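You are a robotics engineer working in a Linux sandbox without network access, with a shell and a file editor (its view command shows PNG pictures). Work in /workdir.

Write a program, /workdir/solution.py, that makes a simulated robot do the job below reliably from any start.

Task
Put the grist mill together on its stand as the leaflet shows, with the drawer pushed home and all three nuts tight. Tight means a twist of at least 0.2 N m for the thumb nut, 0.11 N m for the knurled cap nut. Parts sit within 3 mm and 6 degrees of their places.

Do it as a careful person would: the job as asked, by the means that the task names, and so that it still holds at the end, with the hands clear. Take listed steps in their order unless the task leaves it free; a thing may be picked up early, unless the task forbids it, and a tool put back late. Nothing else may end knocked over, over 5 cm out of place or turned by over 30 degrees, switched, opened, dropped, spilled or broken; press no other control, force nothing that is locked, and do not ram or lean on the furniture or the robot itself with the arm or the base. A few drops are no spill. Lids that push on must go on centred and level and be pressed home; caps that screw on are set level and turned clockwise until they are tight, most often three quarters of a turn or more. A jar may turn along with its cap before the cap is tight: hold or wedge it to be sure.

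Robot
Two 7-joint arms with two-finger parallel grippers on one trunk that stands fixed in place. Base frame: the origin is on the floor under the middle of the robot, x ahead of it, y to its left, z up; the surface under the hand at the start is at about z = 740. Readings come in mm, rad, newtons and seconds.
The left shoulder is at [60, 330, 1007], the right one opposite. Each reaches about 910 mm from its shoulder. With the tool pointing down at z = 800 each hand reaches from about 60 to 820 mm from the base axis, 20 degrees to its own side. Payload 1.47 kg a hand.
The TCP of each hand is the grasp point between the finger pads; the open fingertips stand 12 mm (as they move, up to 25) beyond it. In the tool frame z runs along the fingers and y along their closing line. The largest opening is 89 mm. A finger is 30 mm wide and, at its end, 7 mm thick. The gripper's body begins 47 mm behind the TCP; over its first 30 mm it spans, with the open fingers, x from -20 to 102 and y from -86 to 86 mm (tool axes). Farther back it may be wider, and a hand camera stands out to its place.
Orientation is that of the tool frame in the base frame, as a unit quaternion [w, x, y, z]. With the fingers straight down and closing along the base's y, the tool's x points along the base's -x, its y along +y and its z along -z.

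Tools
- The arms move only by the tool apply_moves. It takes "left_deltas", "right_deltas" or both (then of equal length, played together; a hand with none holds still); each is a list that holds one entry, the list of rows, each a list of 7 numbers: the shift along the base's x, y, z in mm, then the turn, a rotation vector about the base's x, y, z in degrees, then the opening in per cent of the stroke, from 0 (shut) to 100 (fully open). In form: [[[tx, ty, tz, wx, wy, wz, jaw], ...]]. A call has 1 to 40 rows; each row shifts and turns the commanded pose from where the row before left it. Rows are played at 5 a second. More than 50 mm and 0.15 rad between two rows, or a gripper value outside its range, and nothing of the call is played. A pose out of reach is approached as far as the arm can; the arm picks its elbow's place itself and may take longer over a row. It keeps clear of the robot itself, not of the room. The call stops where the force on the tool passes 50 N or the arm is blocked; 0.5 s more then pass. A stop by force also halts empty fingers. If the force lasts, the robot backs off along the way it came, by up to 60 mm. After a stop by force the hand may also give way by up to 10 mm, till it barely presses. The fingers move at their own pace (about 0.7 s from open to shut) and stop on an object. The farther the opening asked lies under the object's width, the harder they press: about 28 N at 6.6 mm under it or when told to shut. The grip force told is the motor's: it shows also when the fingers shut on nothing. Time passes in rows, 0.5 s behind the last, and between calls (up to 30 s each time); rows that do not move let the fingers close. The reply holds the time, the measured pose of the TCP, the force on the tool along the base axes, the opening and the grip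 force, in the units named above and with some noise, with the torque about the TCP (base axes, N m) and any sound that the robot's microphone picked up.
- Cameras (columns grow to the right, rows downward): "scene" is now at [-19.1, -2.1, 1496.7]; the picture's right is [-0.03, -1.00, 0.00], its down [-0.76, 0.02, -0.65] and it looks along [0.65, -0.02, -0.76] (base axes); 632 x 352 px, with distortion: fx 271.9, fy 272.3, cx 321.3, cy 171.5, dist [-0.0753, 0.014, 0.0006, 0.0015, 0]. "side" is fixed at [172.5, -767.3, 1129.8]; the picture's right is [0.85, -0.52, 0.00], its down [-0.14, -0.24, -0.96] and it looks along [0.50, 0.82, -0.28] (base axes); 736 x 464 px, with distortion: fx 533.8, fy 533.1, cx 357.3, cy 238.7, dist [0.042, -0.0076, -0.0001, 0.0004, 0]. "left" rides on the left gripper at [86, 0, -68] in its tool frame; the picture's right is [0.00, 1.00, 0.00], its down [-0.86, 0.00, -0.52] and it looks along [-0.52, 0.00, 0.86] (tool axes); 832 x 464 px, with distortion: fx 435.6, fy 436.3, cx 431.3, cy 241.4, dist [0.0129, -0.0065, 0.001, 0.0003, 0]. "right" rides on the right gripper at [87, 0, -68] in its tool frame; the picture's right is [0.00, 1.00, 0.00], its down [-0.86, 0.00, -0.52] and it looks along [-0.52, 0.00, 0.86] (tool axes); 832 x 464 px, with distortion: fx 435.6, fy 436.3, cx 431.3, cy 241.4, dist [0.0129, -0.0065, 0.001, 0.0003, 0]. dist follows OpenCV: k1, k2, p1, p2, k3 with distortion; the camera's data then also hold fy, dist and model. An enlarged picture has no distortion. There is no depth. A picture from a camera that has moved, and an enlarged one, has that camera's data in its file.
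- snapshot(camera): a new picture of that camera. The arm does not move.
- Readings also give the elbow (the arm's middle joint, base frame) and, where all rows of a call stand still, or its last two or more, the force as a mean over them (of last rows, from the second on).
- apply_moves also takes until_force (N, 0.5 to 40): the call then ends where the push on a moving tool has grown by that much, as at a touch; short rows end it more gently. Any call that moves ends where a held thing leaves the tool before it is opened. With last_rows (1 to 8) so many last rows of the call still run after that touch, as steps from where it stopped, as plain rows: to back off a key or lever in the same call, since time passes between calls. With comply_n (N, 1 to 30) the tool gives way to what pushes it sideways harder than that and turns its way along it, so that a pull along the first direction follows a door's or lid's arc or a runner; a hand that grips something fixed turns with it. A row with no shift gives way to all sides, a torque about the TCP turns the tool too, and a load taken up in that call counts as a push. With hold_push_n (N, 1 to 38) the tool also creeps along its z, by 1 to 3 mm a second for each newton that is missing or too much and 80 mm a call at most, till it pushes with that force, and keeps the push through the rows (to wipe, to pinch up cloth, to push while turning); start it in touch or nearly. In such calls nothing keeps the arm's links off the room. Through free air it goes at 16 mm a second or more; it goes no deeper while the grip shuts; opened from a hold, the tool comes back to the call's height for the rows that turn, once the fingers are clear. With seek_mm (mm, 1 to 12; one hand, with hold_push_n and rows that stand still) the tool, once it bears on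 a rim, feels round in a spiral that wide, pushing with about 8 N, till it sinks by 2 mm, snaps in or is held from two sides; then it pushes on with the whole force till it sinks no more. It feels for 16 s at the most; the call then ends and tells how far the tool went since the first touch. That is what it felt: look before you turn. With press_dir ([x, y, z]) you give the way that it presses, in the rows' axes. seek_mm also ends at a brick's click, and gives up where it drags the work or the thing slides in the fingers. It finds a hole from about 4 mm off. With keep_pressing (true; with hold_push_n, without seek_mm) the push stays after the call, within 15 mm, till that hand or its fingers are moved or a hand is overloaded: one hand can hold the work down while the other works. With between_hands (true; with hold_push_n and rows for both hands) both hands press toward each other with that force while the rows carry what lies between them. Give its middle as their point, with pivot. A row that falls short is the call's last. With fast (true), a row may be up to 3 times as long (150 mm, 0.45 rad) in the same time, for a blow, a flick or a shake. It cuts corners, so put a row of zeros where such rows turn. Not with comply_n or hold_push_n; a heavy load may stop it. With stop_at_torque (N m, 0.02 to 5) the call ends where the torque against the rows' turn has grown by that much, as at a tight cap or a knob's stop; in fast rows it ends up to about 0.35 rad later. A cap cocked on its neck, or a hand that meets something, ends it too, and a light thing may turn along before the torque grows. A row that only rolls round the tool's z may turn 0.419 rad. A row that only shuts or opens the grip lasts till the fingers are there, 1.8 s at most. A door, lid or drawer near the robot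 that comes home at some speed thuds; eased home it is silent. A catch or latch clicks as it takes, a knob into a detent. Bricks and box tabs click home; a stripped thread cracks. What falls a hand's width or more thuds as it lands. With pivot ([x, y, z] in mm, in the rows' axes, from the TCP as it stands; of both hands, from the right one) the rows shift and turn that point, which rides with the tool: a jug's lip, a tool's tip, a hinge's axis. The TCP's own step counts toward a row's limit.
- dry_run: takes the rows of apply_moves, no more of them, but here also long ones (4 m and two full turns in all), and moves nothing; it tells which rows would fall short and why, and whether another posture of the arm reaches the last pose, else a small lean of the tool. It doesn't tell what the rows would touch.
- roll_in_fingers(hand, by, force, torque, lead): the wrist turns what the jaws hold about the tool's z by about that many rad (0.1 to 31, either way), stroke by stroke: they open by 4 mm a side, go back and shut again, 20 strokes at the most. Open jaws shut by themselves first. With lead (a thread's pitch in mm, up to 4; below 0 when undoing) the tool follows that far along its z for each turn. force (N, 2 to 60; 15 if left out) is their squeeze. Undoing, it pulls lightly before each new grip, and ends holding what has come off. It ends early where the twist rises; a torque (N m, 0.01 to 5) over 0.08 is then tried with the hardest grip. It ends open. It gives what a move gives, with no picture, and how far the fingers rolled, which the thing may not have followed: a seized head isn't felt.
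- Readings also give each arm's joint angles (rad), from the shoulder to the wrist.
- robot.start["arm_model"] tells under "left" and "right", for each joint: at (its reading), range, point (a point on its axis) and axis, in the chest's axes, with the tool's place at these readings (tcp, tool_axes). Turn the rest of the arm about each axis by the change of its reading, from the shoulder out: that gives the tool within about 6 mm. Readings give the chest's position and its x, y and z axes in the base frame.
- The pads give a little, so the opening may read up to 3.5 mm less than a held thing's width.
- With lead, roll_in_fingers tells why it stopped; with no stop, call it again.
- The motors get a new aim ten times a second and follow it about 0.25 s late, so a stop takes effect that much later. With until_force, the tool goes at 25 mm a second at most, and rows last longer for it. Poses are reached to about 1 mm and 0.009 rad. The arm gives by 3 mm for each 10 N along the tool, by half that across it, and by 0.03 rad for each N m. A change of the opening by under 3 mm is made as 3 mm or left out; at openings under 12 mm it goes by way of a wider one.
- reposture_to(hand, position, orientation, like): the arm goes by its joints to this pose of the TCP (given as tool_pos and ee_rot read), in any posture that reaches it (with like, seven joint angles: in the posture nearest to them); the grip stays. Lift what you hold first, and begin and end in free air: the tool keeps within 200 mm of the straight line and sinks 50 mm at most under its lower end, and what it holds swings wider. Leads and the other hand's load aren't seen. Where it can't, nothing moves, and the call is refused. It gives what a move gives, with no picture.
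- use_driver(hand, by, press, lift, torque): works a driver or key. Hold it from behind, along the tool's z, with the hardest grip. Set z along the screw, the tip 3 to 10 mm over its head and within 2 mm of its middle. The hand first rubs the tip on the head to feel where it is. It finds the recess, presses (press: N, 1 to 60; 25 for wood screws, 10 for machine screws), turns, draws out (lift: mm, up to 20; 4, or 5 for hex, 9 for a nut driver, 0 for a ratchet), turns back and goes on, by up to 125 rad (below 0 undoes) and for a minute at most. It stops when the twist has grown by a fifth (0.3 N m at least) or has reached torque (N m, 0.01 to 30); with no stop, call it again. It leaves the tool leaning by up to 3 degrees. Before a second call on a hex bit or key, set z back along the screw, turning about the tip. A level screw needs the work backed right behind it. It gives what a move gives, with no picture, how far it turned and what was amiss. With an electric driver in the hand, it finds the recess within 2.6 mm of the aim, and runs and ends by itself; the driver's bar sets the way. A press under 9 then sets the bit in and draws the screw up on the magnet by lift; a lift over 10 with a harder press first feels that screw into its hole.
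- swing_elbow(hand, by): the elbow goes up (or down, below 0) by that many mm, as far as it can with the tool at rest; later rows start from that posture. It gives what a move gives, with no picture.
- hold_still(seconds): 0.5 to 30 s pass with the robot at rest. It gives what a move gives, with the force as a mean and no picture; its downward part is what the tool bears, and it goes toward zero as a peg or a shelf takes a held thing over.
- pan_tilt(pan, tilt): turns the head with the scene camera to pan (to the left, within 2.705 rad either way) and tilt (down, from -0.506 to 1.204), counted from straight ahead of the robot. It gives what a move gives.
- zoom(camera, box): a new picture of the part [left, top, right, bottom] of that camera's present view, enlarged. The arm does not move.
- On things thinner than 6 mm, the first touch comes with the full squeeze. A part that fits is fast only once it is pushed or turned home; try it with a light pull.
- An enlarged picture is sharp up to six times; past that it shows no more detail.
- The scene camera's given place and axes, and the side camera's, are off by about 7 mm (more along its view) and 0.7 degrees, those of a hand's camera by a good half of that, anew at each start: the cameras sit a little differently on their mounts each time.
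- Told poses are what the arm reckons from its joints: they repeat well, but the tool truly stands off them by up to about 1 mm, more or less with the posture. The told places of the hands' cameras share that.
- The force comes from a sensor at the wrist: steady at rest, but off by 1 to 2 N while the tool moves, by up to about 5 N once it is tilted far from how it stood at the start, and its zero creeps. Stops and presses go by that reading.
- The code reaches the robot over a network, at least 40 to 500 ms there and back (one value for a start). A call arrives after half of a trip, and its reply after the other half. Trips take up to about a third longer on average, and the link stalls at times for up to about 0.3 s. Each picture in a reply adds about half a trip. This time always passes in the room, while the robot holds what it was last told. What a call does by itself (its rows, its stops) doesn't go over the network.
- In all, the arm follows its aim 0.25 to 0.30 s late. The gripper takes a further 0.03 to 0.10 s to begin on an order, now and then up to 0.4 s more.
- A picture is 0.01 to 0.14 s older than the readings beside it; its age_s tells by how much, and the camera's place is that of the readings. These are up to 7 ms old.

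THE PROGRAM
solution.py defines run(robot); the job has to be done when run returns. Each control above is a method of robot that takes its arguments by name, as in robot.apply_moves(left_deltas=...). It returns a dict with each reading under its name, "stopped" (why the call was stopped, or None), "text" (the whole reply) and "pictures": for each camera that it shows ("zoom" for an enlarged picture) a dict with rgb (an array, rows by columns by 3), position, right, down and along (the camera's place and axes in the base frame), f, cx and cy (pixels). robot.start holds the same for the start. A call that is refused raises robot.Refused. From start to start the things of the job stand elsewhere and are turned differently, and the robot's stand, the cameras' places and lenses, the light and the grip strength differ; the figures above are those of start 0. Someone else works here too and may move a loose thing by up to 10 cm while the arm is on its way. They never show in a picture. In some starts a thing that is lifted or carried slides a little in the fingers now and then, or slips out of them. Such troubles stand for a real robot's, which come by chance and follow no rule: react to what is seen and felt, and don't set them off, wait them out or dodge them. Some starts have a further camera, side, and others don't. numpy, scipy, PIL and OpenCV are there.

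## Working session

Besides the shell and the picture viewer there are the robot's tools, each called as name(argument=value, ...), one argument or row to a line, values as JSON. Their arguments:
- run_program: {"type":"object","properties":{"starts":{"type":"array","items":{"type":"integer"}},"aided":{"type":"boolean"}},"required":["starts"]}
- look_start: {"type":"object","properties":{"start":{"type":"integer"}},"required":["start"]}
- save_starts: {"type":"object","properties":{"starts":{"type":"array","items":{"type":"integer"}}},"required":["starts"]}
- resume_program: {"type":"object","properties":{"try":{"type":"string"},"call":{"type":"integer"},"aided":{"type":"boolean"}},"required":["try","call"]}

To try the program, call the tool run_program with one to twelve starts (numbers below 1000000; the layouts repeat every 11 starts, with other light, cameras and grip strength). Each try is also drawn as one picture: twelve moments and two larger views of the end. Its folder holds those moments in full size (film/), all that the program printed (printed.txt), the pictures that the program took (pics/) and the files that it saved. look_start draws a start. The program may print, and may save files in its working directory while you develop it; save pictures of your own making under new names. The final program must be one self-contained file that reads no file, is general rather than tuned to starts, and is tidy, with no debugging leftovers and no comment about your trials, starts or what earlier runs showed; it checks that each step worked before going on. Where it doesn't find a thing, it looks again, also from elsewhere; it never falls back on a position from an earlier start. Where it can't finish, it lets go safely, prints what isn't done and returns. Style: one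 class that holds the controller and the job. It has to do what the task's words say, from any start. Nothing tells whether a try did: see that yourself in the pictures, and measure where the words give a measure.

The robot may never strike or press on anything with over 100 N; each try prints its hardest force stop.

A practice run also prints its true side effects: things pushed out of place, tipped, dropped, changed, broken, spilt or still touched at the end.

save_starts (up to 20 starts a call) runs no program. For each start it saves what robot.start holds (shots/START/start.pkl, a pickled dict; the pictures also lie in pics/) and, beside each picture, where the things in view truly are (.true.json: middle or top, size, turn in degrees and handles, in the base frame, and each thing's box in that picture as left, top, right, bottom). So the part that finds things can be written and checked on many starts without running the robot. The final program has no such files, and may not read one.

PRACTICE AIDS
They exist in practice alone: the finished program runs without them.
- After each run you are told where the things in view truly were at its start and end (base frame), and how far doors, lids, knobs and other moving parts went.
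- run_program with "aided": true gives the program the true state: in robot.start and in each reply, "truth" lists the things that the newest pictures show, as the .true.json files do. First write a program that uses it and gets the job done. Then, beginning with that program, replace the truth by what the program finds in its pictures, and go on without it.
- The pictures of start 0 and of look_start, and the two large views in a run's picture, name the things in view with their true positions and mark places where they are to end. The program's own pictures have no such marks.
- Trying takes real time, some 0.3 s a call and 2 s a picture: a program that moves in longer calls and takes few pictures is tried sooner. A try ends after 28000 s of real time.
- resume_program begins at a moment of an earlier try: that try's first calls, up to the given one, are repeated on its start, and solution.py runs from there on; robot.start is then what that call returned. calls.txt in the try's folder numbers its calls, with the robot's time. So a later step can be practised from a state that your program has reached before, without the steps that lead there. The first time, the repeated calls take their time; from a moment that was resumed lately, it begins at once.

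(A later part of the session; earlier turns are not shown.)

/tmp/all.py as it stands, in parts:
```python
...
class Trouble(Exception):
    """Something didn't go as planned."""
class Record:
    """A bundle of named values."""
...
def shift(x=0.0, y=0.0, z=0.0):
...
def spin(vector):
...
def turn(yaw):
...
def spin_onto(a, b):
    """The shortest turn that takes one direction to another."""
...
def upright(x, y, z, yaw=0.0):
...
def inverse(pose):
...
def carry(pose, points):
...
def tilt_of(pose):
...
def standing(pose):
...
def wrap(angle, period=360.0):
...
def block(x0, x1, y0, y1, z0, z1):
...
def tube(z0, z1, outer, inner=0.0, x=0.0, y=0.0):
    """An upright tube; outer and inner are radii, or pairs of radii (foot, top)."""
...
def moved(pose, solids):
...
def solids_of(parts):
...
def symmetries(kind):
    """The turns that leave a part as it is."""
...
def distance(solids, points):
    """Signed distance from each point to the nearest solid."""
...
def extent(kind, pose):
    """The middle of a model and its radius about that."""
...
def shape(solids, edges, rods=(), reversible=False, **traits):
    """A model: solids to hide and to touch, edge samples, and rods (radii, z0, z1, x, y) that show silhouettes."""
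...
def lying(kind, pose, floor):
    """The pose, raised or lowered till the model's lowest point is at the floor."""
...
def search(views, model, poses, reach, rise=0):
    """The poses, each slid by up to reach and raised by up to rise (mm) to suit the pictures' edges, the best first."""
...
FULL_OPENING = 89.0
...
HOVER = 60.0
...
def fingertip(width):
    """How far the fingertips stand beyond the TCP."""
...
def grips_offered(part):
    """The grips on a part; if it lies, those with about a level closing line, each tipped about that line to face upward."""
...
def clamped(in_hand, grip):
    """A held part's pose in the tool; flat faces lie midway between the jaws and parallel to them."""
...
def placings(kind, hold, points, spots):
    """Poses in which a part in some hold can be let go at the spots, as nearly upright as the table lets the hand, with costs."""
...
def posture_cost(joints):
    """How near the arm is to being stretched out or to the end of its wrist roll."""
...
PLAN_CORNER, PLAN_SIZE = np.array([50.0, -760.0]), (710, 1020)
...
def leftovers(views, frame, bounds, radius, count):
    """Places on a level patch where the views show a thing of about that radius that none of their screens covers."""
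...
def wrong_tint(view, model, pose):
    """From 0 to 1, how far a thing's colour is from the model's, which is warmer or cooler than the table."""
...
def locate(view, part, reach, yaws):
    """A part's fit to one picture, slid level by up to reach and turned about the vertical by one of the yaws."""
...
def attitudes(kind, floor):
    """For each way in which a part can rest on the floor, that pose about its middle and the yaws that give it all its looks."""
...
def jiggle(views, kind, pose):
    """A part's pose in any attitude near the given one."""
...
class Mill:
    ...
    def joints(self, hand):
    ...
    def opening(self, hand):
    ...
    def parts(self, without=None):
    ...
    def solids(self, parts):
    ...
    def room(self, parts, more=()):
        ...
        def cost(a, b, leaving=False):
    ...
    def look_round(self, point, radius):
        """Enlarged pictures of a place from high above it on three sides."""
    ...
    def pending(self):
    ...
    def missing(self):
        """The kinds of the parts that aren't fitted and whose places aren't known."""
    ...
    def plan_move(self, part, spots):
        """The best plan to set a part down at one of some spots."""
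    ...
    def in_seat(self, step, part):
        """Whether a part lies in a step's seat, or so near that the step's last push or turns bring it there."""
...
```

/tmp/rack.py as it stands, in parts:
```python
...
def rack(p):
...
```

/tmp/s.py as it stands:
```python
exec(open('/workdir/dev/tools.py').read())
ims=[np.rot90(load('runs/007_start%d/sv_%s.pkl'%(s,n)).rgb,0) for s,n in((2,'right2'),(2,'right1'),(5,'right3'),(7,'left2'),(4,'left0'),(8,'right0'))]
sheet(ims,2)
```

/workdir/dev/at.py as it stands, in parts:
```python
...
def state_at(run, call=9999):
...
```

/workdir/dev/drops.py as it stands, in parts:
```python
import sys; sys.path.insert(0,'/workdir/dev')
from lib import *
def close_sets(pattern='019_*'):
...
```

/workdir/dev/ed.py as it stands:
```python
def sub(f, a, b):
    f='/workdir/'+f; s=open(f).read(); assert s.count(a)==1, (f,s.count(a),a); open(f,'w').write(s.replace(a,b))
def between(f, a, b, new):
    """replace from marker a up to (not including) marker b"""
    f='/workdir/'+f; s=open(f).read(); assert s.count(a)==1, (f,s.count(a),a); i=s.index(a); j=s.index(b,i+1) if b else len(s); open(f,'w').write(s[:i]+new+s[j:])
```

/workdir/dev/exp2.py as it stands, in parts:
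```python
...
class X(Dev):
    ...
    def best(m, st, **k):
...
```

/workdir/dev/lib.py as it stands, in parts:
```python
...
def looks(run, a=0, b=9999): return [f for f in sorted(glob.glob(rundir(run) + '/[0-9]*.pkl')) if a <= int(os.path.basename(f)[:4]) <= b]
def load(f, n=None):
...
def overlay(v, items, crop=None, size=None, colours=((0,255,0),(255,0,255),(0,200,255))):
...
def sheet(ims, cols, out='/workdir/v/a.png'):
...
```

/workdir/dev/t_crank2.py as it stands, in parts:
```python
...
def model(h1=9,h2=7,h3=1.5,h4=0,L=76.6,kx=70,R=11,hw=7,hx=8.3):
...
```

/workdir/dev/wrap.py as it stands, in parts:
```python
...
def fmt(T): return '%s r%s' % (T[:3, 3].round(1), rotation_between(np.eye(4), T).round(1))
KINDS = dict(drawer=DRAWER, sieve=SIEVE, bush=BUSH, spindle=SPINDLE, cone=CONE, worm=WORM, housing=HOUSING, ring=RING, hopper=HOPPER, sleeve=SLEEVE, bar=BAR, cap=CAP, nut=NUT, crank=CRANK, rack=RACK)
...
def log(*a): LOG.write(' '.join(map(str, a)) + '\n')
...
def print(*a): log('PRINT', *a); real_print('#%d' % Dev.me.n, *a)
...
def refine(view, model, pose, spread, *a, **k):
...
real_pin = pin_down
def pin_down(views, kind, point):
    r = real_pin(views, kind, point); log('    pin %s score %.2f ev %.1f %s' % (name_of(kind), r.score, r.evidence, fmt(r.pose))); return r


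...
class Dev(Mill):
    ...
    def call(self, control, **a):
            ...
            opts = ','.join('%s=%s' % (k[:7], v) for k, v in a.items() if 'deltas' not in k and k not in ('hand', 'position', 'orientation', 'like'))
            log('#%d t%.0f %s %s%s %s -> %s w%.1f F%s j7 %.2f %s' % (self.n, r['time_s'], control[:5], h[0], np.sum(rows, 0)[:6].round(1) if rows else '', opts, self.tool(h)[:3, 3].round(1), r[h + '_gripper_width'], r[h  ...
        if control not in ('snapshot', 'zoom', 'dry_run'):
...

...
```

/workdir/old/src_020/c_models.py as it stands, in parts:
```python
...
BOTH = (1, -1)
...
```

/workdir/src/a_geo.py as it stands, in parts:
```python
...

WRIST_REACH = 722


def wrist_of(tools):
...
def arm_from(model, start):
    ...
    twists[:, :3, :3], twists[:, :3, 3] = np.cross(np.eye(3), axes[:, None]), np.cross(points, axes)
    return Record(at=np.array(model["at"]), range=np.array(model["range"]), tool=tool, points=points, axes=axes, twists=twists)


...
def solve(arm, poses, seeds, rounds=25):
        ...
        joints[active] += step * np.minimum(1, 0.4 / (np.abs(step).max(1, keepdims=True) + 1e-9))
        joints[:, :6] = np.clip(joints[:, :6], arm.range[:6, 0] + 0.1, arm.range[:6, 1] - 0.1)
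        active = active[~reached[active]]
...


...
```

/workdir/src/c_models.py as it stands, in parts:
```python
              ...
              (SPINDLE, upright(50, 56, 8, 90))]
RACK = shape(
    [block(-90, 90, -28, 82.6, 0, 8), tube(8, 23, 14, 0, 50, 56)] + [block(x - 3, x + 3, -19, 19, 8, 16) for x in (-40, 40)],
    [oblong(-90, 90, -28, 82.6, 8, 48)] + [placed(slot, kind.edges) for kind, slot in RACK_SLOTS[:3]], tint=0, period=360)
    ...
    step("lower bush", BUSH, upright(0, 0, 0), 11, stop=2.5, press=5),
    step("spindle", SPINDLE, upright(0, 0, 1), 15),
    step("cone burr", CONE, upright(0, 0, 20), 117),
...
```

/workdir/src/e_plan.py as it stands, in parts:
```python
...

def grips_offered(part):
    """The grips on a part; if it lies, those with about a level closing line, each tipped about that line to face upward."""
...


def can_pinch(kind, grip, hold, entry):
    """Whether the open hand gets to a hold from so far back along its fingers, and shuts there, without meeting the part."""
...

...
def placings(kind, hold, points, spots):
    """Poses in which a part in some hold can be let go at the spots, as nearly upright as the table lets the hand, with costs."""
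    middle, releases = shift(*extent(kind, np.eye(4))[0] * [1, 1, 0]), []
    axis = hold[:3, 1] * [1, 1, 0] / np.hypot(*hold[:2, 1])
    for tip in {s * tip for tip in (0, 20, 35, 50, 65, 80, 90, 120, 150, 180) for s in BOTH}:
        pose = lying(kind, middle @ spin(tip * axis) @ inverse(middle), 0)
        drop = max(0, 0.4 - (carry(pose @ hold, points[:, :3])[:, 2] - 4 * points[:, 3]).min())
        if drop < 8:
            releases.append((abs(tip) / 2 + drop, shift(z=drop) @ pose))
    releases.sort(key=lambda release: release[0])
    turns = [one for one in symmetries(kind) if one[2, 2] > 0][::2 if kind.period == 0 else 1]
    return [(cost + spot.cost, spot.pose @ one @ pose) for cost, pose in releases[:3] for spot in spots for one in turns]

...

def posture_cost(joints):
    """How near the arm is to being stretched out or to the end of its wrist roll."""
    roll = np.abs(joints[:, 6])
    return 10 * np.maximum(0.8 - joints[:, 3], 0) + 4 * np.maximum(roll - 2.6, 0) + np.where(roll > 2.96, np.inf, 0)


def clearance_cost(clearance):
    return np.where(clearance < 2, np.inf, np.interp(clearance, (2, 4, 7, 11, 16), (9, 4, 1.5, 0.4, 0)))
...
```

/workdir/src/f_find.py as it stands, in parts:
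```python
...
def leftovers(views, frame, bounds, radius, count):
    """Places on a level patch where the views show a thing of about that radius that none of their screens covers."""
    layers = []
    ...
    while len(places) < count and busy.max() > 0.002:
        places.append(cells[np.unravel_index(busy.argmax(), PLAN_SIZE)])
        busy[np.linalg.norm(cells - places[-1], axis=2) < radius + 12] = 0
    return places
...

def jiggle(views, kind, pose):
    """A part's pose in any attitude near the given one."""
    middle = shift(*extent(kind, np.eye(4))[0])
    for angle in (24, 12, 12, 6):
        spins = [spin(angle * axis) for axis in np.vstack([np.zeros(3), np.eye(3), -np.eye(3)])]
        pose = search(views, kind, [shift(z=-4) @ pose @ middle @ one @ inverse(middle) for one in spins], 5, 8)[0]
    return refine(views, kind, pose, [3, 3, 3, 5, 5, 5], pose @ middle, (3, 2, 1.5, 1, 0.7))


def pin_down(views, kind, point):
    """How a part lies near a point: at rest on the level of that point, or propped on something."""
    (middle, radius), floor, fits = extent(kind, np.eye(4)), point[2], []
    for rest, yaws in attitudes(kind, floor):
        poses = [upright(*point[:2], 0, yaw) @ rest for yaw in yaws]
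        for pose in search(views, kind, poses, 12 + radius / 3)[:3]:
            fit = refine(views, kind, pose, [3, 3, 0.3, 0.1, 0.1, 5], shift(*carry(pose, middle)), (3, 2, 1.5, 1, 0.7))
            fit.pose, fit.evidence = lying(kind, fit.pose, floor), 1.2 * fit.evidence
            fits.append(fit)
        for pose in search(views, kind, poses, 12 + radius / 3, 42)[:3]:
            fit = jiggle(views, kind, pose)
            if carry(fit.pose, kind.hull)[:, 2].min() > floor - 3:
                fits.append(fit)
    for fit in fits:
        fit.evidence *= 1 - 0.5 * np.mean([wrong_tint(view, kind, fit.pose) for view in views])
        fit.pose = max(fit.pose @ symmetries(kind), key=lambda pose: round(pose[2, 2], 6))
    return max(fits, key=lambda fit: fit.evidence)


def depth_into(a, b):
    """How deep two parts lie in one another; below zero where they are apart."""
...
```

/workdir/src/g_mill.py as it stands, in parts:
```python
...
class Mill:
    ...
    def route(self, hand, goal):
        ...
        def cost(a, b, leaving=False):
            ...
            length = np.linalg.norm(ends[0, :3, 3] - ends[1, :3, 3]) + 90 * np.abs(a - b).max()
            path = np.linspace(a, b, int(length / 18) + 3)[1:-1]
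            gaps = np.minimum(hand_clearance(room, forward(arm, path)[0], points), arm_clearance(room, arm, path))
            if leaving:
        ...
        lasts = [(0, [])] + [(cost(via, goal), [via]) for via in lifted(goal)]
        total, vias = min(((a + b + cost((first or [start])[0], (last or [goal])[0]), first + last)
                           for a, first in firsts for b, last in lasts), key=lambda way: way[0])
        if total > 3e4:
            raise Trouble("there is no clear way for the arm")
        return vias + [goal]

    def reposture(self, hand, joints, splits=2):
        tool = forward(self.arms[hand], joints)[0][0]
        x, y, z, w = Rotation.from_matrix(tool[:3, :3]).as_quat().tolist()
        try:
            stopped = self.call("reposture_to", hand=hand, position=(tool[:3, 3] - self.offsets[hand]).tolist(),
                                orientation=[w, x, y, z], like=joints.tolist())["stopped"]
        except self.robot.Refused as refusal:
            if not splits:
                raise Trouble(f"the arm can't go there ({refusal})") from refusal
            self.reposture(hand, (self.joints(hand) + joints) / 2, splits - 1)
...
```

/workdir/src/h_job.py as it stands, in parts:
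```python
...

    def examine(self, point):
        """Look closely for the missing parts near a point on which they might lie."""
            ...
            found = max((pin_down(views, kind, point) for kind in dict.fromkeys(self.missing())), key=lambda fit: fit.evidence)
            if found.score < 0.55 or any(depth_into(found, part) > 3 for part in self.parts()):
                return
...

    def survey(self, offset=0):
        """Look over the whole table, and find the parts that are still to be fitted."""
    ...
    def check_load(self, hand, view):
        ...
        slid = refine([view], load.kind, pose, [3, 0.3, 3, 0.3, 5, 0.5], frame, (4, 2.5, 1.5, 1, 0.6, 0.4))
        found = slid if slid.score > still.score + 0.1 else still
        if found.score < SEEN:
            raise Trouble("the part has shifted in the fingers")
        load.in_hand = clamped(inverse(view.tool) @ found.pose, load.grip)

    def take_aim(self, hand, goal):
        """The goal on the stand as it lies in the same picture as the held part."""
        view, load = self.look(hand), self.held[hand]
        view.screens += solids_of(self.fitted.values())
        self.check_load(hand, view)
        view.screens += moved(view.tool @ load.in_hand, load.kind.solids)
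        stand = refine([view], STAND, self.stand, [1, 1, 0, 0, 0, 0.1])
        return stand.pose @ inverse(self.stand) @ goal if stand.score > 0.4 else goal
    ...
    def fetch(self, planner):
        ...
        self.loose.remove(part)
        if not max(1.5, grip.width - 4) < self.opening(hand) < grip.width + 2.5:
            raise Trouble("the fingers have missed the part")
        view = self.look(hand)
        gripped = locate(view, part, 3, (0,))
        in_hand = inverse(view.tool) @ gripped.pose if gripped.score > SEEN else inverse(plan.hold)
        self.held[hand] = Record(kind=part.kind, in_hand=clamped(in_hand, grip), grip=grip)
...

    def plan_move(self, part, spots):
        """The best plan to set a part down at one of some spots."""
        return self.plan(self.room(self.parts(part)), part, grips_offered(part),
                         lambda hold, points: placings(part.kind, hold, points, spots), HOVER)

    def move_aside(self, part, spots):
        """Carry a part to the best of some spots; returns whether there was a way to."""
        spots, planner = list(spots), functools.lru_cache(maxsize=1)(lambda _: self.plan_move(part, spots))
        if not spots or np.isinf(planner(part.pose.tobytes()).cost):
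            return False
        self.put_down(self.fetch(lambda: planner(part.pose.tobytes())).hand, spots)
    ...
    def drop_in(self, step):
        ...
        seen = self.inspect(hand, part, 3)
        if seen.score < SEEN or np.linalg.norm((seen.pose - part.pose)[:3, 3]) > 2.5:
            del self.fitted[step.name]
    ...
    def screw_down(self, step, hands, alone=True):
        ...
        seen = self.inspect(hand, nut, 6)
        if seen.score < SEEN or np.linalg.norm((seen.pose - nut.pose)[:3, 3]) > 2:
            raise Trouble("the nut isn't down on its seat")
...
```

```bash
cd /workdir; export OMP_NUM_THREADS=1 OPENBLAS_NUM_THREADS=1; cat > /tmp/e1.py <<'EOF'
import sys; sys.path.insert(0,'/workdir/dev')
from ed import *
a,e,f,g,h=('src/%s.py'%n for n in ('a_geo','e_plan','f_find','g_mill','h_job'))
# A: elbow fold
sub(a,'''    return Record(at=np.array(model["at"]), range=np.array(model["range"]), tool=tool, points=points, axes=axes, twists=twists)''',
'''    limits = np.array(model["range"]) + [0.1, -0.1]
    limits[3, 1] = ELBOW_FOLD
    return Record(at=np.array(model["at"]), limits=limits, tool=tool, points=points, axes=axes, twists=twists)''')
sub(a,"np.clip(joints[:, :6], arm.range[:6, 0] + 0.1, arm.range[:6, 1] - 0.1)","np.clip(joints[:, :6], *arm.limits[:6].T)")
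sub(a,"WRIST_REACH = 722\n","WRIST_REACH = 722\nELBOW_FOLD = 2.7\n")
between(e,"def posture_cost","def clearance_cost",'''def posture_cost(joints):
    """How near the arm is to being stretched out, folded up, or at the end of its wrist roll."""
    elbow, roll = joints[:, 3], np.abs(joints[:, 6])
    return 10 * np.abs(elbow - np.clip(elbow, 0.8, 2.55)) + 4 * np.maximum(roll - 2.6, 0) + np.where(roll > 2.96, np.inf, 0)


''')
# B: detours
between(g,"        total, vias = min(((a + b","        return vias + [goal]",'''        total, vias = min(((a + b + cost((first or [start])[0], (last or [goal])[0]), first + last)
                           for a, first in firsts for b, last in lasts), key=lambda way: way[0])
        for offset in np.random.default_rng(0).normal(0, 0.3, (150, 7)) if total > 5e3 else ():
            way = [start, *vias, goal]
            legs = [cost(a, b, a is start) for a, b in zip(way, way[1:])]
            worst = int(np.argmax(legs))
            via = np.clip((way[worst] + way[worst + 1]) / 2 + offset, *arm.limits.T)
            gain = legs[worst] - cost(way[worst], via, worst == 0) - cost(via, way[worst + 1])
            if gain > legs[worst] / 2:
                vias, total = vias[:worst] + [via] + vias[worst:], sum(legs) - gain
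            if total < 5e3:
                break
        if total > 3e4:
            raise Trouble("there is no clear way for the arm")
''')
sub(g,"            path = np.linspace(a, b, int(length / 18) + 3)[1:-1]\n","            path = np.linspace(a, b, int(length / 18) + 3)[1:None if b is not goal else -1]\n")
# C
sub(h,"np.linalg.norm((seen.pose - part.pose)[:3, 3]) > 2.5:","np.linalg.norm((seen.pose - part.pose)[:3, 3]) > 4.5:")
sub(h,"np.linalg.norm((seen.pose - nut.pose)[:3, 3]) > 2:","np.linalg.norm((seen.pose - nut.pose)[:3, 3]) > 3.5:")
# F
between(e,"def grips_offered","def can_pinch",'''def grips_offered(part, skews=(0,)):
    """The grips on a part. If it lies, those with about a level closing line, tipped to face upward and turned by the skews."""
    if standing(part.pose):
        return part.kind.grips
    floor, offered = max(TABLE, carry(part.pose, part.kind.hull)[:, 2].min()), {}
    frames = [(grip, part.pose @ one @ grip.frame) for grip in part.kind.grips for one in symmetries(part.kind)]
    frames.sort(key=lambda pair: abs(pair[1][2, 1]))
    for (grip, frame), skew in itertools.product(frames, skews):
        slope, tipped = abs(frame[2, 1]), math.degrees(math.atan2(frame[2, 0], frame[2, 2]))
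        key, local, width = (grip, skew, round(tipped / 30) % 12), grip.frame @ spin([0, tipped, 0]) @ turn(skew), grip.width
        if key in offered or slope > abs(frames[0][1][2, 1]) + 0.3:
            continue
        if skew:
            along, across, _ = np.abs(carry(inverse(local), part.kind.hull)).T
            width = 4 * math.ceil(across[along < 22].max() / 2)
        depth = frame[2, 3] - floor - 1.2 - slope * (width / 2 + 14) - max(0, fingertip(grip.width) - fingertip(min(width, FULL_OPENING)))
        if depth > 1.5 and width < FULL_OPENING - 4:
            offered[key] = Record(width=width, frame=local, depth=min(8, depth), fits=grip.fits and not skew, flat=grip.flat and not skew)
    return list(offered.values())


''')
between(e,"    middle, releases = shift(*extent","    turns = [one for one in symmetries(kind) if one[2, 2] > 0]",'''    middle, releases = shift(*extent(kind, np.eye(4))[0] * [1, 1, 0]), []
    level = turn(math.degrees(math.atan2(hold[1, 1], hold[0, 1])))[:3, 0]
    bases = [np.eye(4)] + [spin_onto(hold[:3, 1], level)] * int(abs(hold[2, 1]) > 0.15)
    for base, tip in itertools.product(bases, {s * tip for tip in (0, 20, 35, 50, 65, 80, 90, 120, 150, 180) for s in BOTH}):
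        pose = lying(kind, middle @ spin(tip * level) @ base @ inverse(middle), 0)
        drop = max(0, 0.4 - (carry(pose @ hold, points[:, :3])[:, 2] - 4 * points[:, 3]).min())
        if drop < 8:
            releases.append((tilt_of(pose) / 2 + drop + 2 * (pose @ hold)[2, 2], shift(z=drop) @ pose))
    releases.sort(key=lambda release: release[0])
''')
sub(e,"releases.append((tilt_of(pose) / 2 + drop + 2 * (pose @ hold)[2, 2], shift","releases.append((tilt_of(pose) / 2 + drop + 1 + (pose @ hold)[2, 2], shift")
between(h,"    def plan_move","    def move_aside",'''    def plan_move(self, part, spots):
        """The best plan to set a part down at one of some spots; askew grips serve where a lying part offers no square one."""
        for skews in [(0,)] + [(-66, -44, -22, 22, 44, 66, 90)] * (not standing(part.pose)):
            plan = self.plan(self.room(self.parts(part)), part, grips_offered(part, skews),
                             lambda hold, points: placings(part.kind, hold, points, spots), HOVER)
            if np.isfinite(plan.cost):
                break
        return plan

''')
sub(h,'''        if not max(1.5, grip.width - 4) < self.opening(hand) < grip.width + 2.5:
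            raise Trouble("the fingers have missed the part")
        view = self.look(hand)
        gripped = locate(view, part, 3, (0,))
''','''        if not max(1.5, grip.width - 4 if standing(part.pose) else 0) < self.opening(hand) < grip.width + 2.5:
            raise Trouble("the fingers have missed the part")
        view = self.look(hand)
        gripped = locate(view, part, 3, (0,)) if standing(part.pose) else locate(view, part, 6, range(-48, 49, 6))
''')
# E
between(f,"def jiggle","def depth_into",'''def jiggle(views, kind, pose):
    """A part's pose in any attitude near the given one."""
    middle, radius = extent(kind, np.eye(4))
    middle = shift(*middle)
    for angle in (24, 12, 12, 6) + (6, 3) * int(radius > 40):
        spins = [spin(angle * axis) for axis in np.vstack([np.zeros(3), np.eye(3), -np.eye(3)])]
        pose = search(views, kind, [shift(z=-4) @ pose @ middle @ one @ inverse(middle) for one in spins], 5, 8)[0]
    return refine(views, kind, pose, [3, 3, 3, 5, 5, 5], pose @ middle, (3, 2, 1.5, 1, 0.7))


def pin_down(views, kind, point):
    """The ways in which a part may lie near a point: at rest on the level of that point, or propped on something."""
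    (middle, radius), floor, fits = extent(kind, np.eye(4)), point[2], []
    for rest, yaws in attitudes(kind, floor):
        poses = [upright(*point[:2], 0, yaw) @ rest for yaw in yaws]
        for pose in search(views, kind, poses, 12 + radius / 2)[:3]:
            fit = refine(views, kind, pose, [3, 3, 0.3, 0.1, 0.1, 5], shift(*carry(pose, middle)), (3, 2, 1.5, 1, 0.7))
            fit.pose, fit.evidence = lying(kind, fit.pose, floor), 1.2 * fit.evidence
            fits.append(fit)
        fits += [jiggle(views, kind, pose) for pose in search(views, kind, poses, 12 + radius / 2, 42)[:3]]
    for fit in fits:
        fit.evidence *= 1 - 0.5 * np.mean([wrong_tint(view, kind, fit.pose) for view in views])
        fit.pose = max(fit.pose @ symmetries(kind), key=lambda pose: round(pose[2, 2], 6))
    return fits


''')
between(h,"    def examine","    def survey",'''    def plausible(self, fit):
        """Whether a fit is well borne out, and lies in the next seat or else clear of all other things."""
        points = carry(fit.pose, fit.kind.hull)
        return fit.score > 0.55 and (self.in_seat(self.pending()[0], fit) or points[:, 2].min() > TABLE - 3
                                     and distance(self.solids(self.parts()), points).min() > -4.5)

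    def examine(self, point):
        """Look closely for the missing parts near a point on which they might lie."""
        radius = max(extent(kind, np.eye(4))[1] for kind in self.missing())
        views = self.look_round(point + [0, 0, 15], 1.3 * radius + 30)
        for view in views:
            view.screens += self.solids(self.parts())
        while views and self.missing():
            fits = [fit for kind in dict.fromkeys(self.missing()) for fit in pin_down(views, kind, point) if self.plausible(fit)]
            if not fits:
                return
            found = max(fits, key=lambda fit: fit.evidence)
            self.loose.append(Record(kind=found.kind, pose=found.pose))
            for view in views:
                view.screens += solids_of([found])

    def hunt(self, views):
        """Examine what the views show besides the known things, and the next seat, till no part is missing."""
        radius, count = min(extent(kind, np.eye(4))[1] for kind in self.missing()), 4 + len(self.missing())
        for view in views:
            view.screens += solids_of(self.parts()) + moved(self.stand, STAND_POSTS + [tube(0, 2, 26)]) + moved(self.rack.pose, RACK_POSTS)
        places = [leftovers(views, self.stand, (-50, 50, -78, 78), radius, 2),
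                  leftovers(views, self.rack.pose @ shift(z=8), (-86, 86, -24, 78), radius, 2)]
        for view in views:
            view.screens += self.solids([])
        places.append(leftovers(views, shift(z=-STAND_HEIGHT) @ self.stand, (-405, 395, -600, WALL - 10), radius, count))
        places = [place for _, place in sorted(itertools.chain(*places), key=lambda pair: -pair[0])]
        for point in places[:1] + [(self.stand @ self.pending()[0].seat)[:3, 3]] + places[1:]:
            if self.missing():
                self.examine(point)

''')
sub(f,'''"""Places on a level patch where the views show a thing of about that radius that none of their screens covers."""''',
'''"""Places on a level patch where the views show a thing of about that radius besides their screens, each with its weight."""''')
sub(f,'''        places.append(cells[np.unravel_index(busy.argmax(), PLAN_SIZE)])
        busy[np.linalg.norm(cells - places[-1], axis=2) < radius + 12] = 0''','''        places.append((busy.max(), cells[np.unravel_index(busy.argmax(), PLAN_SIZE)]))
        busy[np.linalg.norm(cells - places[-1][1], axis=2) < radius + 12] = 0''')
c='src/c_models.py'
sub(c,'''RACK = shape(
    [block(-90, 90, -28, 82.6, 0, 8), tube(8, 23, 14, 0, 50, 56)] + [block(x - 3, x + 3, -19, 19, 8, 16) for x in (-40, 40)],''',
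'''RACK_POSTS = [tube(8, 23, 14, 6.3, 50, 56)] + [block(x - 3, x + 3, -19, 19, 8, 16) for x in (-40, 40)]
RACK = shape(
    [block(-90, 90, -28, 82.6, 0, 8), *RACK_POSTS],''')
sub(c,'step("spindle", SPINDLE, upright(0, 0, 1), 15),','step("spindle", SPINDLE, upright(0, 0, 1), 40),')
# D
between(h,"        found = slid if slid.score","    def take_aim",'''        found = slid if slid.score > still.score + 0.1 else still
        if found.score < FIRM:
            starts = [shift(z=-down) @ frame @ spin([0, angle, 0]) @ inverse(frame) @ pose
                      for down in range(0, 46, 3) for angle in range(-30, 31, 6)]
            found = max([found] + [refine([view], load.kind, start, [3, 0.3, 3, 0.3, 5, 0.5], frame, (2.5, 1.5, 1, 0.6, 0.4))
                                   for start in search([view], load.kind, starts, 3)[:4]], key=lambda fit: fit.score)
        if found.score < 0.42:
            raise Trouble("the part has shifted in the fingers")
        load.in_hand = clamped(inverse(view.tool) @ found.pose, load.grip)

''')
sub(h,"found.score < FIRM","found.score < 0.55")
sub(h,'''        view.screens += moved(view.tool @ load.in_hand, load.kind.solids)
''','''        if tilt_of(view.tool @ load.in_hand) > 10:
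            raise Trouble("the part has tipped in the fingers")
        view.screens += moved(view.tool @ load.in_hand, load.kind.solids)
''')
w='dev/wrap.py'
sub(w,"r = real_pin(views, kind, point); log(","R = real_pin(views, kind, point); r = max(R, key=lambda f: f.evidence); log(")
sub(w,"fmt(r.pose))); return r","fmt(r.pose))); return R")
sub(w,"r[h + '_joint angles'][6], (r['stopped']","r[h + '_joint angles'][6], (str(np.array(r[h + '_joint angles'])[:6]) if control == 'reposture_to' else '') + (r['stopped']")
EOF
python3 /tmp/e1.py; cat > dev/t_pin.py <<'EOF'
import sys; sys.path.insert(0,'/workdir/dev')
from drops import *
S=close_sets(); ims=[]
part=int(sys.argv[1]); sel=[int(a) for a in sys.argv[2:]] or range(part,len(S),2); bad=0; n=0; T=time.time()
for i in sel:
    s=S[i]; kind=KINDS[s['name']]; m=s['meta']; rng=np.random.default_rng(i)
    if i==22: s['t']=dict(centre=[452,-82,751],tilt=90)
    if not s['t']: continue
    vs=[load(f) for f in s['files']]
    for v in vs: v.screens+=moved(m['stand'],STAND.solids)
    c=np.array(s['t']['centre']); floor=TABLE+58*(c[2]>805); t=time.time(); middle,radius=extent(kind,np.eye(4))
    fits=pin_down(vs,kind,np.r_[c[:2]+rng.normal(0,3+radius/5,2),floor]); best=max([f for f in fits if carry(f.pose,kind.hull)[:,2].min()>floor-3],key=lambda f:f.evidence)
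    mid=carry(best.pose,middle); n+=1
    d=abs(tilt_of(best.pose)-s['t']['tilt']); d=min(d,abs(180-tilt_of(best.pose)-s['t']['tilt'])) if kind.reversible else d
    if best.score<.6 or np.linalg.norm(mid-c)>4.5 or d>6:
        bad+=1; print(i,s['name'],'true',s['t']['tilt'],'got %.0f'%tilt_of(best.pose),'d',(mid-c).round(1),'low %.1f'%(carry(best.pose,kind.hull)[:,2].min()-floor),'sc %.2f ev %.0f'%(best.score,best.evidence),'%.0fs'%(time.time()-t),flush=True)
    pickle.dump((best.pose),open('/tmp/pin%d.pk'%i,'wb'))
print('bad',bad,'of',n,'%.0fs'%(time.time()-T))
EOF
(timeout 570 python3 dev/t_pin.py 0 > /tmp/d1.txt 2>&1 &  timeout 570 python3 dev/t_pin.py 1 > /tmp/d2.txt 2>&1; wait); cat /tmp/d1.txt /tmp/d2.txt
```

```text
28 spindle true 92 got 94 d [ -7.8 -18.6  -0.3] low -1.3 sc 0.27 ev 43 5s
bad 1 of 21 201s
25 bush true 105 got 90 d [-0.5  1.8 -3.1] low 0.0 sc 0.51 ev 37 5s
bad 1 of 21 145s
```

```bash
cd /workdir; export OMP_NUM_THREADS=1 OPENBLAS_NUM_THREADS=1; cat > /tmp/t.py <<'EOF'
import sys; sys.path.insert(0,'/workdir/dev')
from drops import *
from at import state_at
S=close_sets(); ims=[]
for i in (28,25):
    s=S[i]; vs=[load(f) for f in s['files']]; P=pickle.load(open('/tmp/pin%d.pk'%i,'rb'))
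    ims+=[overlay(v,[(KINDS[s['name']],P)],crop=300) for v in vs]
m=state_at('023_start50',250)
for calls,pt in (((257,260,263),[627.68,-29.61,799.]),((267,270,273),[660.5,-85,798.])):
    vs=[load(f) for f in looks('023_start50',calls[0]-1,calls[-1]+1)]
    for v in vs: v.screens+=m.solids(m.parts())
    fits=pin_down(vs,SPINDLE,np.array(pt)); print(len(vs),[('%.2f'%f.score,m.plausible(f),int(tilt_of(f.pose))) for f in fits]); b=max(fits,key=lambda f:f.evidence)
    ims+=[overlay(v,[(SPINDLE,b.pose)],crop=300) for v in vs[:2]]
sheet(ims,4)
EOF
python3 /tmp/t.py
```

```text
3 [('0.23', False, 0), ('0.19', False, 1), ('0.33', False, 91), ('0.32', False, 91), ('0.20', False, 91), ('0.35', False, 88), ('0.40', False, 63), ('0.37', False, 102)]
3 [('0.20', False, 0), ('0.24', False, 0), ('0.29', False, 91), ('0.33', False, 92), ('0.33', False, 91), ('0.31', False, 93), ('0.49', False, 72), ('0.40', False, 52)]
```

View /workdir/v/a.png

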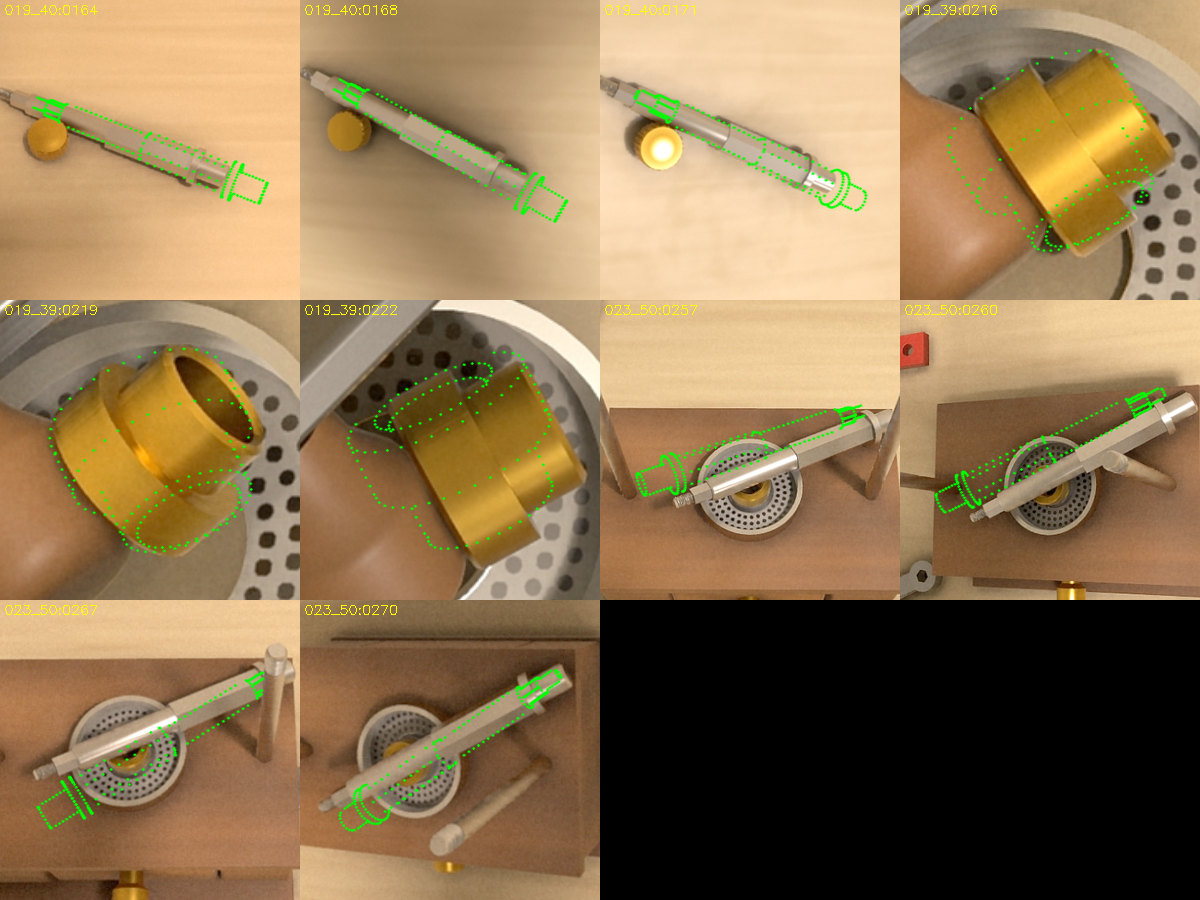

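```bash
cd /workdir; wc -l src/*.py; ls dev; cat src/a_geo.py src/b_solids.py
```

```text
  160 src/a_geo.py
  132 src/b_solids.py
  175 src/c_models.py
  171 src/d_vision.py
  201 src/e_plan.py
  181 src/f_find.py
  328 src/g_mill.py
  534 src/h_job.py
    4 src/z_run.py
 1886 total
at.py
base.py
base2.py
build.sh
cal0.pkl
ctx.sh
det.py
drops.py
dry.py
ed.py
exp1.py
exp2.py
exp3.py
exp4.py
exp5.py
exp6.py
exp7.py
exp8.py
exp9.py
geo.py
kin.py
layout0.pk
layout1.pk
layout10.pk
layout2.pk
layout3.pk
layout4.pk
layout5.pk
layout6.pk
layout7.pk
layout8.pk
lib.py
m1.py
m2.py
mont.py
names.py
ortho.py
show_pin.py
state.py
state.sh
t_crank.py
t_crank2.py
t_mech.py
t_pin.py
t_sus.py
tools.py
vis.py
wrap.py
import contextlib
import functools
import itertools
import math

import cv2
import numpy as np
from scipy.optimize import milp
from scipy.spatial.transform import Rotation

SIDES = {"left": 1, "right": -1}
OTHER = {"left": "right", "right": "left"}


class Trouble(Exception):
    """Something didn't go as planned."""


class Record:
    """A bundle of named values."""

    def __init__(self, **values):
        vars(self).update(values)


# ---------------------------------------------------------------- poses (4 x 4, mm, degrees)

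def shift(x=0.0, y=0.0, z=0.0):
    pose = np.eye(4)
    pose[:3, 3] = x, y, z
    return pose


def spin(vector):
    pose = np.eye(4)
    pose[:3, :3] = cv2.Rodrigues(np.radians(np.array(vector, float)))[0]
    return pose


def turn(yaw):
    return spin([0, 0, yaw])


def spin_onto(a, b):
    """The shortest turn that takes one direction to another."""
    axis = np.cross(a, b)
    size = np.linalg.norm(axis) + 1e-12
    return spin(axis / size * math.degrees(math.atan2(size, np.dot(a, b))))


def upright(x, y, z, yaw=0.0):
    return shift(x, y, z) @ turn(yaw)


def inverse(pose):
    return np.linalg.inv(pose)


def carry(pose, points):
    return np.asarray(points, float) @ pose[:3, :3].T + pose[:3, 3]


def yaw_of(pose):
    return math.degrees(math.atan2(pose[1, 0], pose[0, 0]))


def tilt_of(pose):
    return math.degrees(math.acos(np.clip(pose[2, 2], -1, 1)))


def standing(pose):
    return tilt_of(pose) < 1


def wrap(angle, period=360.0):
    return (angle + period / 2) % period - period / 2


def rotation_between(a, b):
    return Rotation.from_matrix(b[:3, :3] @ a[:3, :3].T).as_rotvec(degrees=True)


def rolled_as(pose, other):
    """The pose, rolled about its own z to lie nearest to the other."""
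    return pose @ turn(yaw_of(inverse(pose) @ other))


def hand_down(yaw=0.0, lean=0.0):
    """Fingers down, the camera looking along yaw; a positive lean lowers the camera."""
    return turn(yaw) @ spin([0, 180 - lean, 0])


# ---------------------------------------------------------------- arm kinematics

WRIST_REACH = 722
ELBOW_FOLD = 2.7


def wrist_of(tools):
    return tools[:, :3, 3] - 247 * tools[:, :3, 2]


def arm_from(model, start):
    chest = np.array(start["chest axes"], float).T
    origin = np.array(start["chest position"], float)
    points, axes = np.array(model["point"]) @ chest.T + origin, np.array(model["axis"]) @ chest.T
    axes /= np.linalg.norm(axes, axis=1)[:, None]
    tool = shift(*(chest @ model["tcp"] + origin))
    tool[:3, :3] = Rotation.from_matrix(chest @ np.array(model["tool_axes"]).T).as_matrix()
    twists = np.zeros((7, 4, 4))
    twists[:, :3, :3], twists[:, :3, 3] = np.cross(np.eye(3), axes[:, None]), np.cross(points, axes)
    limits = np.array(model["range"]) + [0.1, -0.1]
    limits[3, 1] = ELBOW_FOLD
    return Record(at=np.array(model["at"]), limits=limits, tool=tool, points=points, axes=axes, twists=twists)


def forward(arm, joints):
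    """Tool poses, joint points and joint axes for rows of joint angles."""
    angles = (np.atleast_2d(joints) - arm.at)[..., None, None]
    frames = np.eye(4) + np.sin(angles) * arm.twists + (1 - np.cos(angles)) * (arm.twists @ arm.twists)
    for k in range(1, 7):
        frames[:, k] = frames[:, k - 1] @ frames[:, k]
    points, axes = (np.einsum("njab,jb->nja", frames[..., :3, :3], vectors) for vectors in (arm.points, arm.axes))
    return frames[:, 6] @ arm.tool, points + frames[..., :3, 3], axes


def solve(arm, poses, seeds, rounds=25):
    """Joint angles near the seeds for each pose, and whether they reach it. The wrist roll is left unbounded."""
    joints, reached = np.array(seeds, float), np.zeros(len(poses), bool)
    active = np.flatnonzero(np.linalg.norm(wrist_of(poses) - arm.points[0], axis=1) < WRIST_REACH)
    for _ in range(rounds):
        if not len(active):
            break
        goals, (tools, points, axes) = poses[active], forward(arm, joints[active])
        twist = Rotation.from_matrix(goals[:, :3, :3] @ tools[:, :3, :3].transpose(0, 2, 1)).as_rotvec()
        error = np.hstack([(goals[:, :3, 3] - tools[:, :3, 3]) / 300, twist])
        reached[active] = np.abs(error).max(1) < 1e-3
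        jacobian = np.concatenate([np.cross(axes, tools[:, None, :3, 3] - points) / 300, axes], 2)
        gram = jacobian.transpose(0, 2, 1) @ jacobian + 1e-3 * np.eye(6)
        step = (jacobian @ np.linalg.solve(gram, error[..., None]))[..., 0]
        joints[active] += step * np.minimum(1, 0.4 / (np.abs(step).max(1, keepdims=True) + 1e-9))
        joints[:, :6] = np.clip(joints[:, :6], *arm.limits[:6].T)
        active = active[~reached[active]]
    return joints, reached


def postures(arm, poses, swivel=0.0):
    """Elbow-up joint angles for each pose, and whether they reach it."""
    poses = np.asarray(poses).reshape(-1, 4, 4)
    wrists = wrist_of(poses) - arm.points[0]
    rest = forward(arm, [0, 0, 0, 2, 0, 1.2, 0])[1][0, 4] - arm.points[0]
    bearing = np.arctan2(wrists[:, 1], wrists[:, 0]) - math.atan2(rest[1], rest[0])
    seeds = np.tile([0, 0.1, swivel, 2, 0, 1.0, 0], (len(poses), 1))
    seeds[:, 0] = np.radians(wrap(np.degrees(bearing))) * arm.axes[0, 2] - swivel * np.sign(arm.axes[0, 2] * arm.axes[2, 2])
    tools, _, axes = forward(arm, seeds)
    across = np.cross(tools[:, :3, 1], poses[:, :3, 1])
    seeds[:, 6] = np.arctan2((across * axes[:, 6]).sum(1), (tools[:, :3, 1] * poses[:, :3, 1]).sum(1))
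    joints, reached = solve(arm, poses, seeds)
    joints[:, 6] = wrap(joints[:, 6], 2 * math.pi)
    return joints, reached


# ---------------------------------------------------------------- solids and outlines

BOTH = (1, -1)


def block(x0, x1, y0, y1, z0, z1):
    return Record(pose=shift((x0 + x1) / 2, (y0 + y1) / 2, (z0 + z1) / 2), radii=None,
                  half=np.abs([x1 - x0, y1 - y0, z1 - z0]) / 2)


def tube(z0, z1, outer, inner=0.0, x=0.0, y=0.0):
    """An upright tube; outer and inner are radii, or pairs of radii (foot, top)."""
    radii = np.array([np.broadcast_to(outer, 2), np.broadcast_to(inner, 2)], float)
    return Record(pose=shift(x, y, (z0 + z1) / 2), radii=radii,
                  half=np.array([radii.max(), radii.max(), (z1 - z0) / 2]))


def moved(pose, solids):
    return [Record(pose=pose @ s.pose, radii=s.radii, half=s.half) for s in solids]


def rod(a, b, radius):
    return moved(shift(*a) @ spin_onto([0, 0, 1], b - a), [tube(-radius, np.linalg.norm(b - a) + radius, radius)])


def solids_of(parts):
    return [solid for part in parts for solid in moved(part.pose, part.kind.solids)]


@functools.lru_cache(maxsize=None)
def symmetries(kind):
    """The turns that leave a part as it is."""
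    flips = [np.eye(4)] + kind.reversible * [shift(z=kind.hull[:, 2].max()) @ spin([180, 0, 0])]
    return np.array([turn(angle) @ flip for flip in flips for angle in range(0, 360, kind.period or 15)])


def distance(solids, points):
    """Signed distance from each point to the nearest solid."""
    nearest = np.full(points.shape[:-1], 1e3)
    for solid in solids:
        x, y, z = np.moveaxis((points - solid.pose[:3, 3]) @ solid.pose[:3, :3], -1, 0)
        if solid.radii is None:
            excess = [np.abs(x) - solid.half[0], np.abs(y) - solid.half[1]]
        else:
            radius, share = np.hypot(x, y), np.clip(z / solid.half[2] / 2 + 0.5, 0, 1)
            outer, inner = (low + (high - low) * share for low, high in solid.radii)
            excess = [np.maximum(radius - outer, np.where(inner > 0, inner - radius, -1e3))]
        excess = np.array(excess + [np.abs(z) - solid.half[2]])
        nearest = np.minimum(nearest, np.sqrt((np.maximum(excess, 0) ** 2).sum(0)) + np.minimum(excess.max(0), 0))
    return nearest


def skin(solids, spacing):
    """Points all over the solids' surfaces."""
    points = []
    for solid in solids:
        ticks = [np.linspace(-half, half, math.ceil(2 * half / spacing) + 1) for half in solid.half]
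        if solid.radii is None:
            grid = np.stack(np.meshgrid(*ticks), -1).reshape(-1, 3)
            local = grid[(np.abs(grid) > solid.half - 1e-6).any(1)]
        else:
            local = np.vstack([circle(radius, z, count=max(12, 3 * len(ticks[0])))[:, :3]
                               for radius, z in zip(np.linspace(*solid.radii[0], len(ticks[2])), ticks[2])])
        points.append(carry(solid.pose, local))
    return np.vstack(points)


def extent(kind, pose):
    """The middle of a model and its radius about that."""
    points = carry(pose, kind.hull)
    middle = (points.max(0) + points.min(0)) / 2
    return middle, np.linalg.norm(points - middle, axis=1).max()


def circle(radius, z, x=0.0, y=0.0, count=36, arc=(0, 360)):
    """Edge samples, each a point and the stretch of edge that it stands for."""
    span = math.radians(arc[1] - arc[0]) / count
    angle = math.radians(arc[0]) + (np.arange(count) + 0.5) * span
    cos, sin, zero = radius * np.cos(angle), radius * np.sin(angle), 0 * angle
    return np.stack([x + cos, y + sin, z + zero, -sin * span, cos * span, zero], 1)


def lines(corners, count=12, closed=False):
    corners = np.array(corners, float)
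    ends = np.roll(corners, -1, 0) if closed else corners[1:]
    share = np.linspace(0.1, 0.9, count)[:, None]
    return np.vstack([np.hstack([a + share * (b - a), np.tile((b - a) / count, (count, 1))]) for a, b in zip(corners, ends)])


def placed(pose, samples):
    return np.hstack([carry(pose, samples[:, :3]), samples[:, 3:] @ pose[:3, :3].T])


def oblong(x0, x1, y0, y1, z, count=16):
    return lines([(x0, y0, z), (x1, y0, z), (x1, y1, z), (x0, y1, z)], count, True)


def hexagon(flats, z, phase=0.0):
    angle = np.radians(phase + 60 * np.arange(6))
    radius = flats / math.sqrt(3)
    return np.stack([radius * np.cos(angle), radius * np.sin(angle), z + 0 * angle], 1)


def hex_prism(flats, z0, z1):
    return np.vstack([lines(ends, 10) for ends in zip(hexagon(flats, z0), hexagon(flats, z1))]
                     + [lines(hexagon(flats, z1), 3, True)])


def shape(solids, edges, rods=(), reversible=False, **traits):
    """A model: solids to hide and to touch, edge samples, and rods (radii, z0, z1, x, y) that show silhouettes."""
    return Record(solids=list(solids), edges=np.vstack(edges), rods=[(*rod, 0, 0)[:5] for rod in rods],
                  hull=skin(solids, 4), reversible=reversible, **traits)


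def outline(model, eye):
    """The model's edge samples and the silhouettes of its rods, for an eye given in the model's frame."""
    samples = [model.edges]
    for radii, z0, z1, x, y in model.rods:
        foot, top = np.broadcast_to(radii, 2)
        cos = (foot + (top - foot) * (eye[2] - z0) / (z1 - z0)) / (math.hypot(eye[0] - x, eye[1] - y) + 1e-6)
        for side in BOTH if abs(cos) < 1 else ():
            angle = math.atan2(eye[1] - y, eye[0] - x) + side * math.acos(cos)
            ends = [(x + radius * math.cos(angle), y + radius * math.sin(angle), z) for radius, z in ((foot, z0), (top, z1))]
            samples.append(lines(ends, int(5 + (z1 - z0) / 5)))
    return np.vstack(samples)


def lying(kind, pose, floor):
    """The pose, raised or lowered till the model's lowest point is at the floor."""
    return shift(z=floor - carry(pose, kind.hull)[:, 2].min()) @ pose
```

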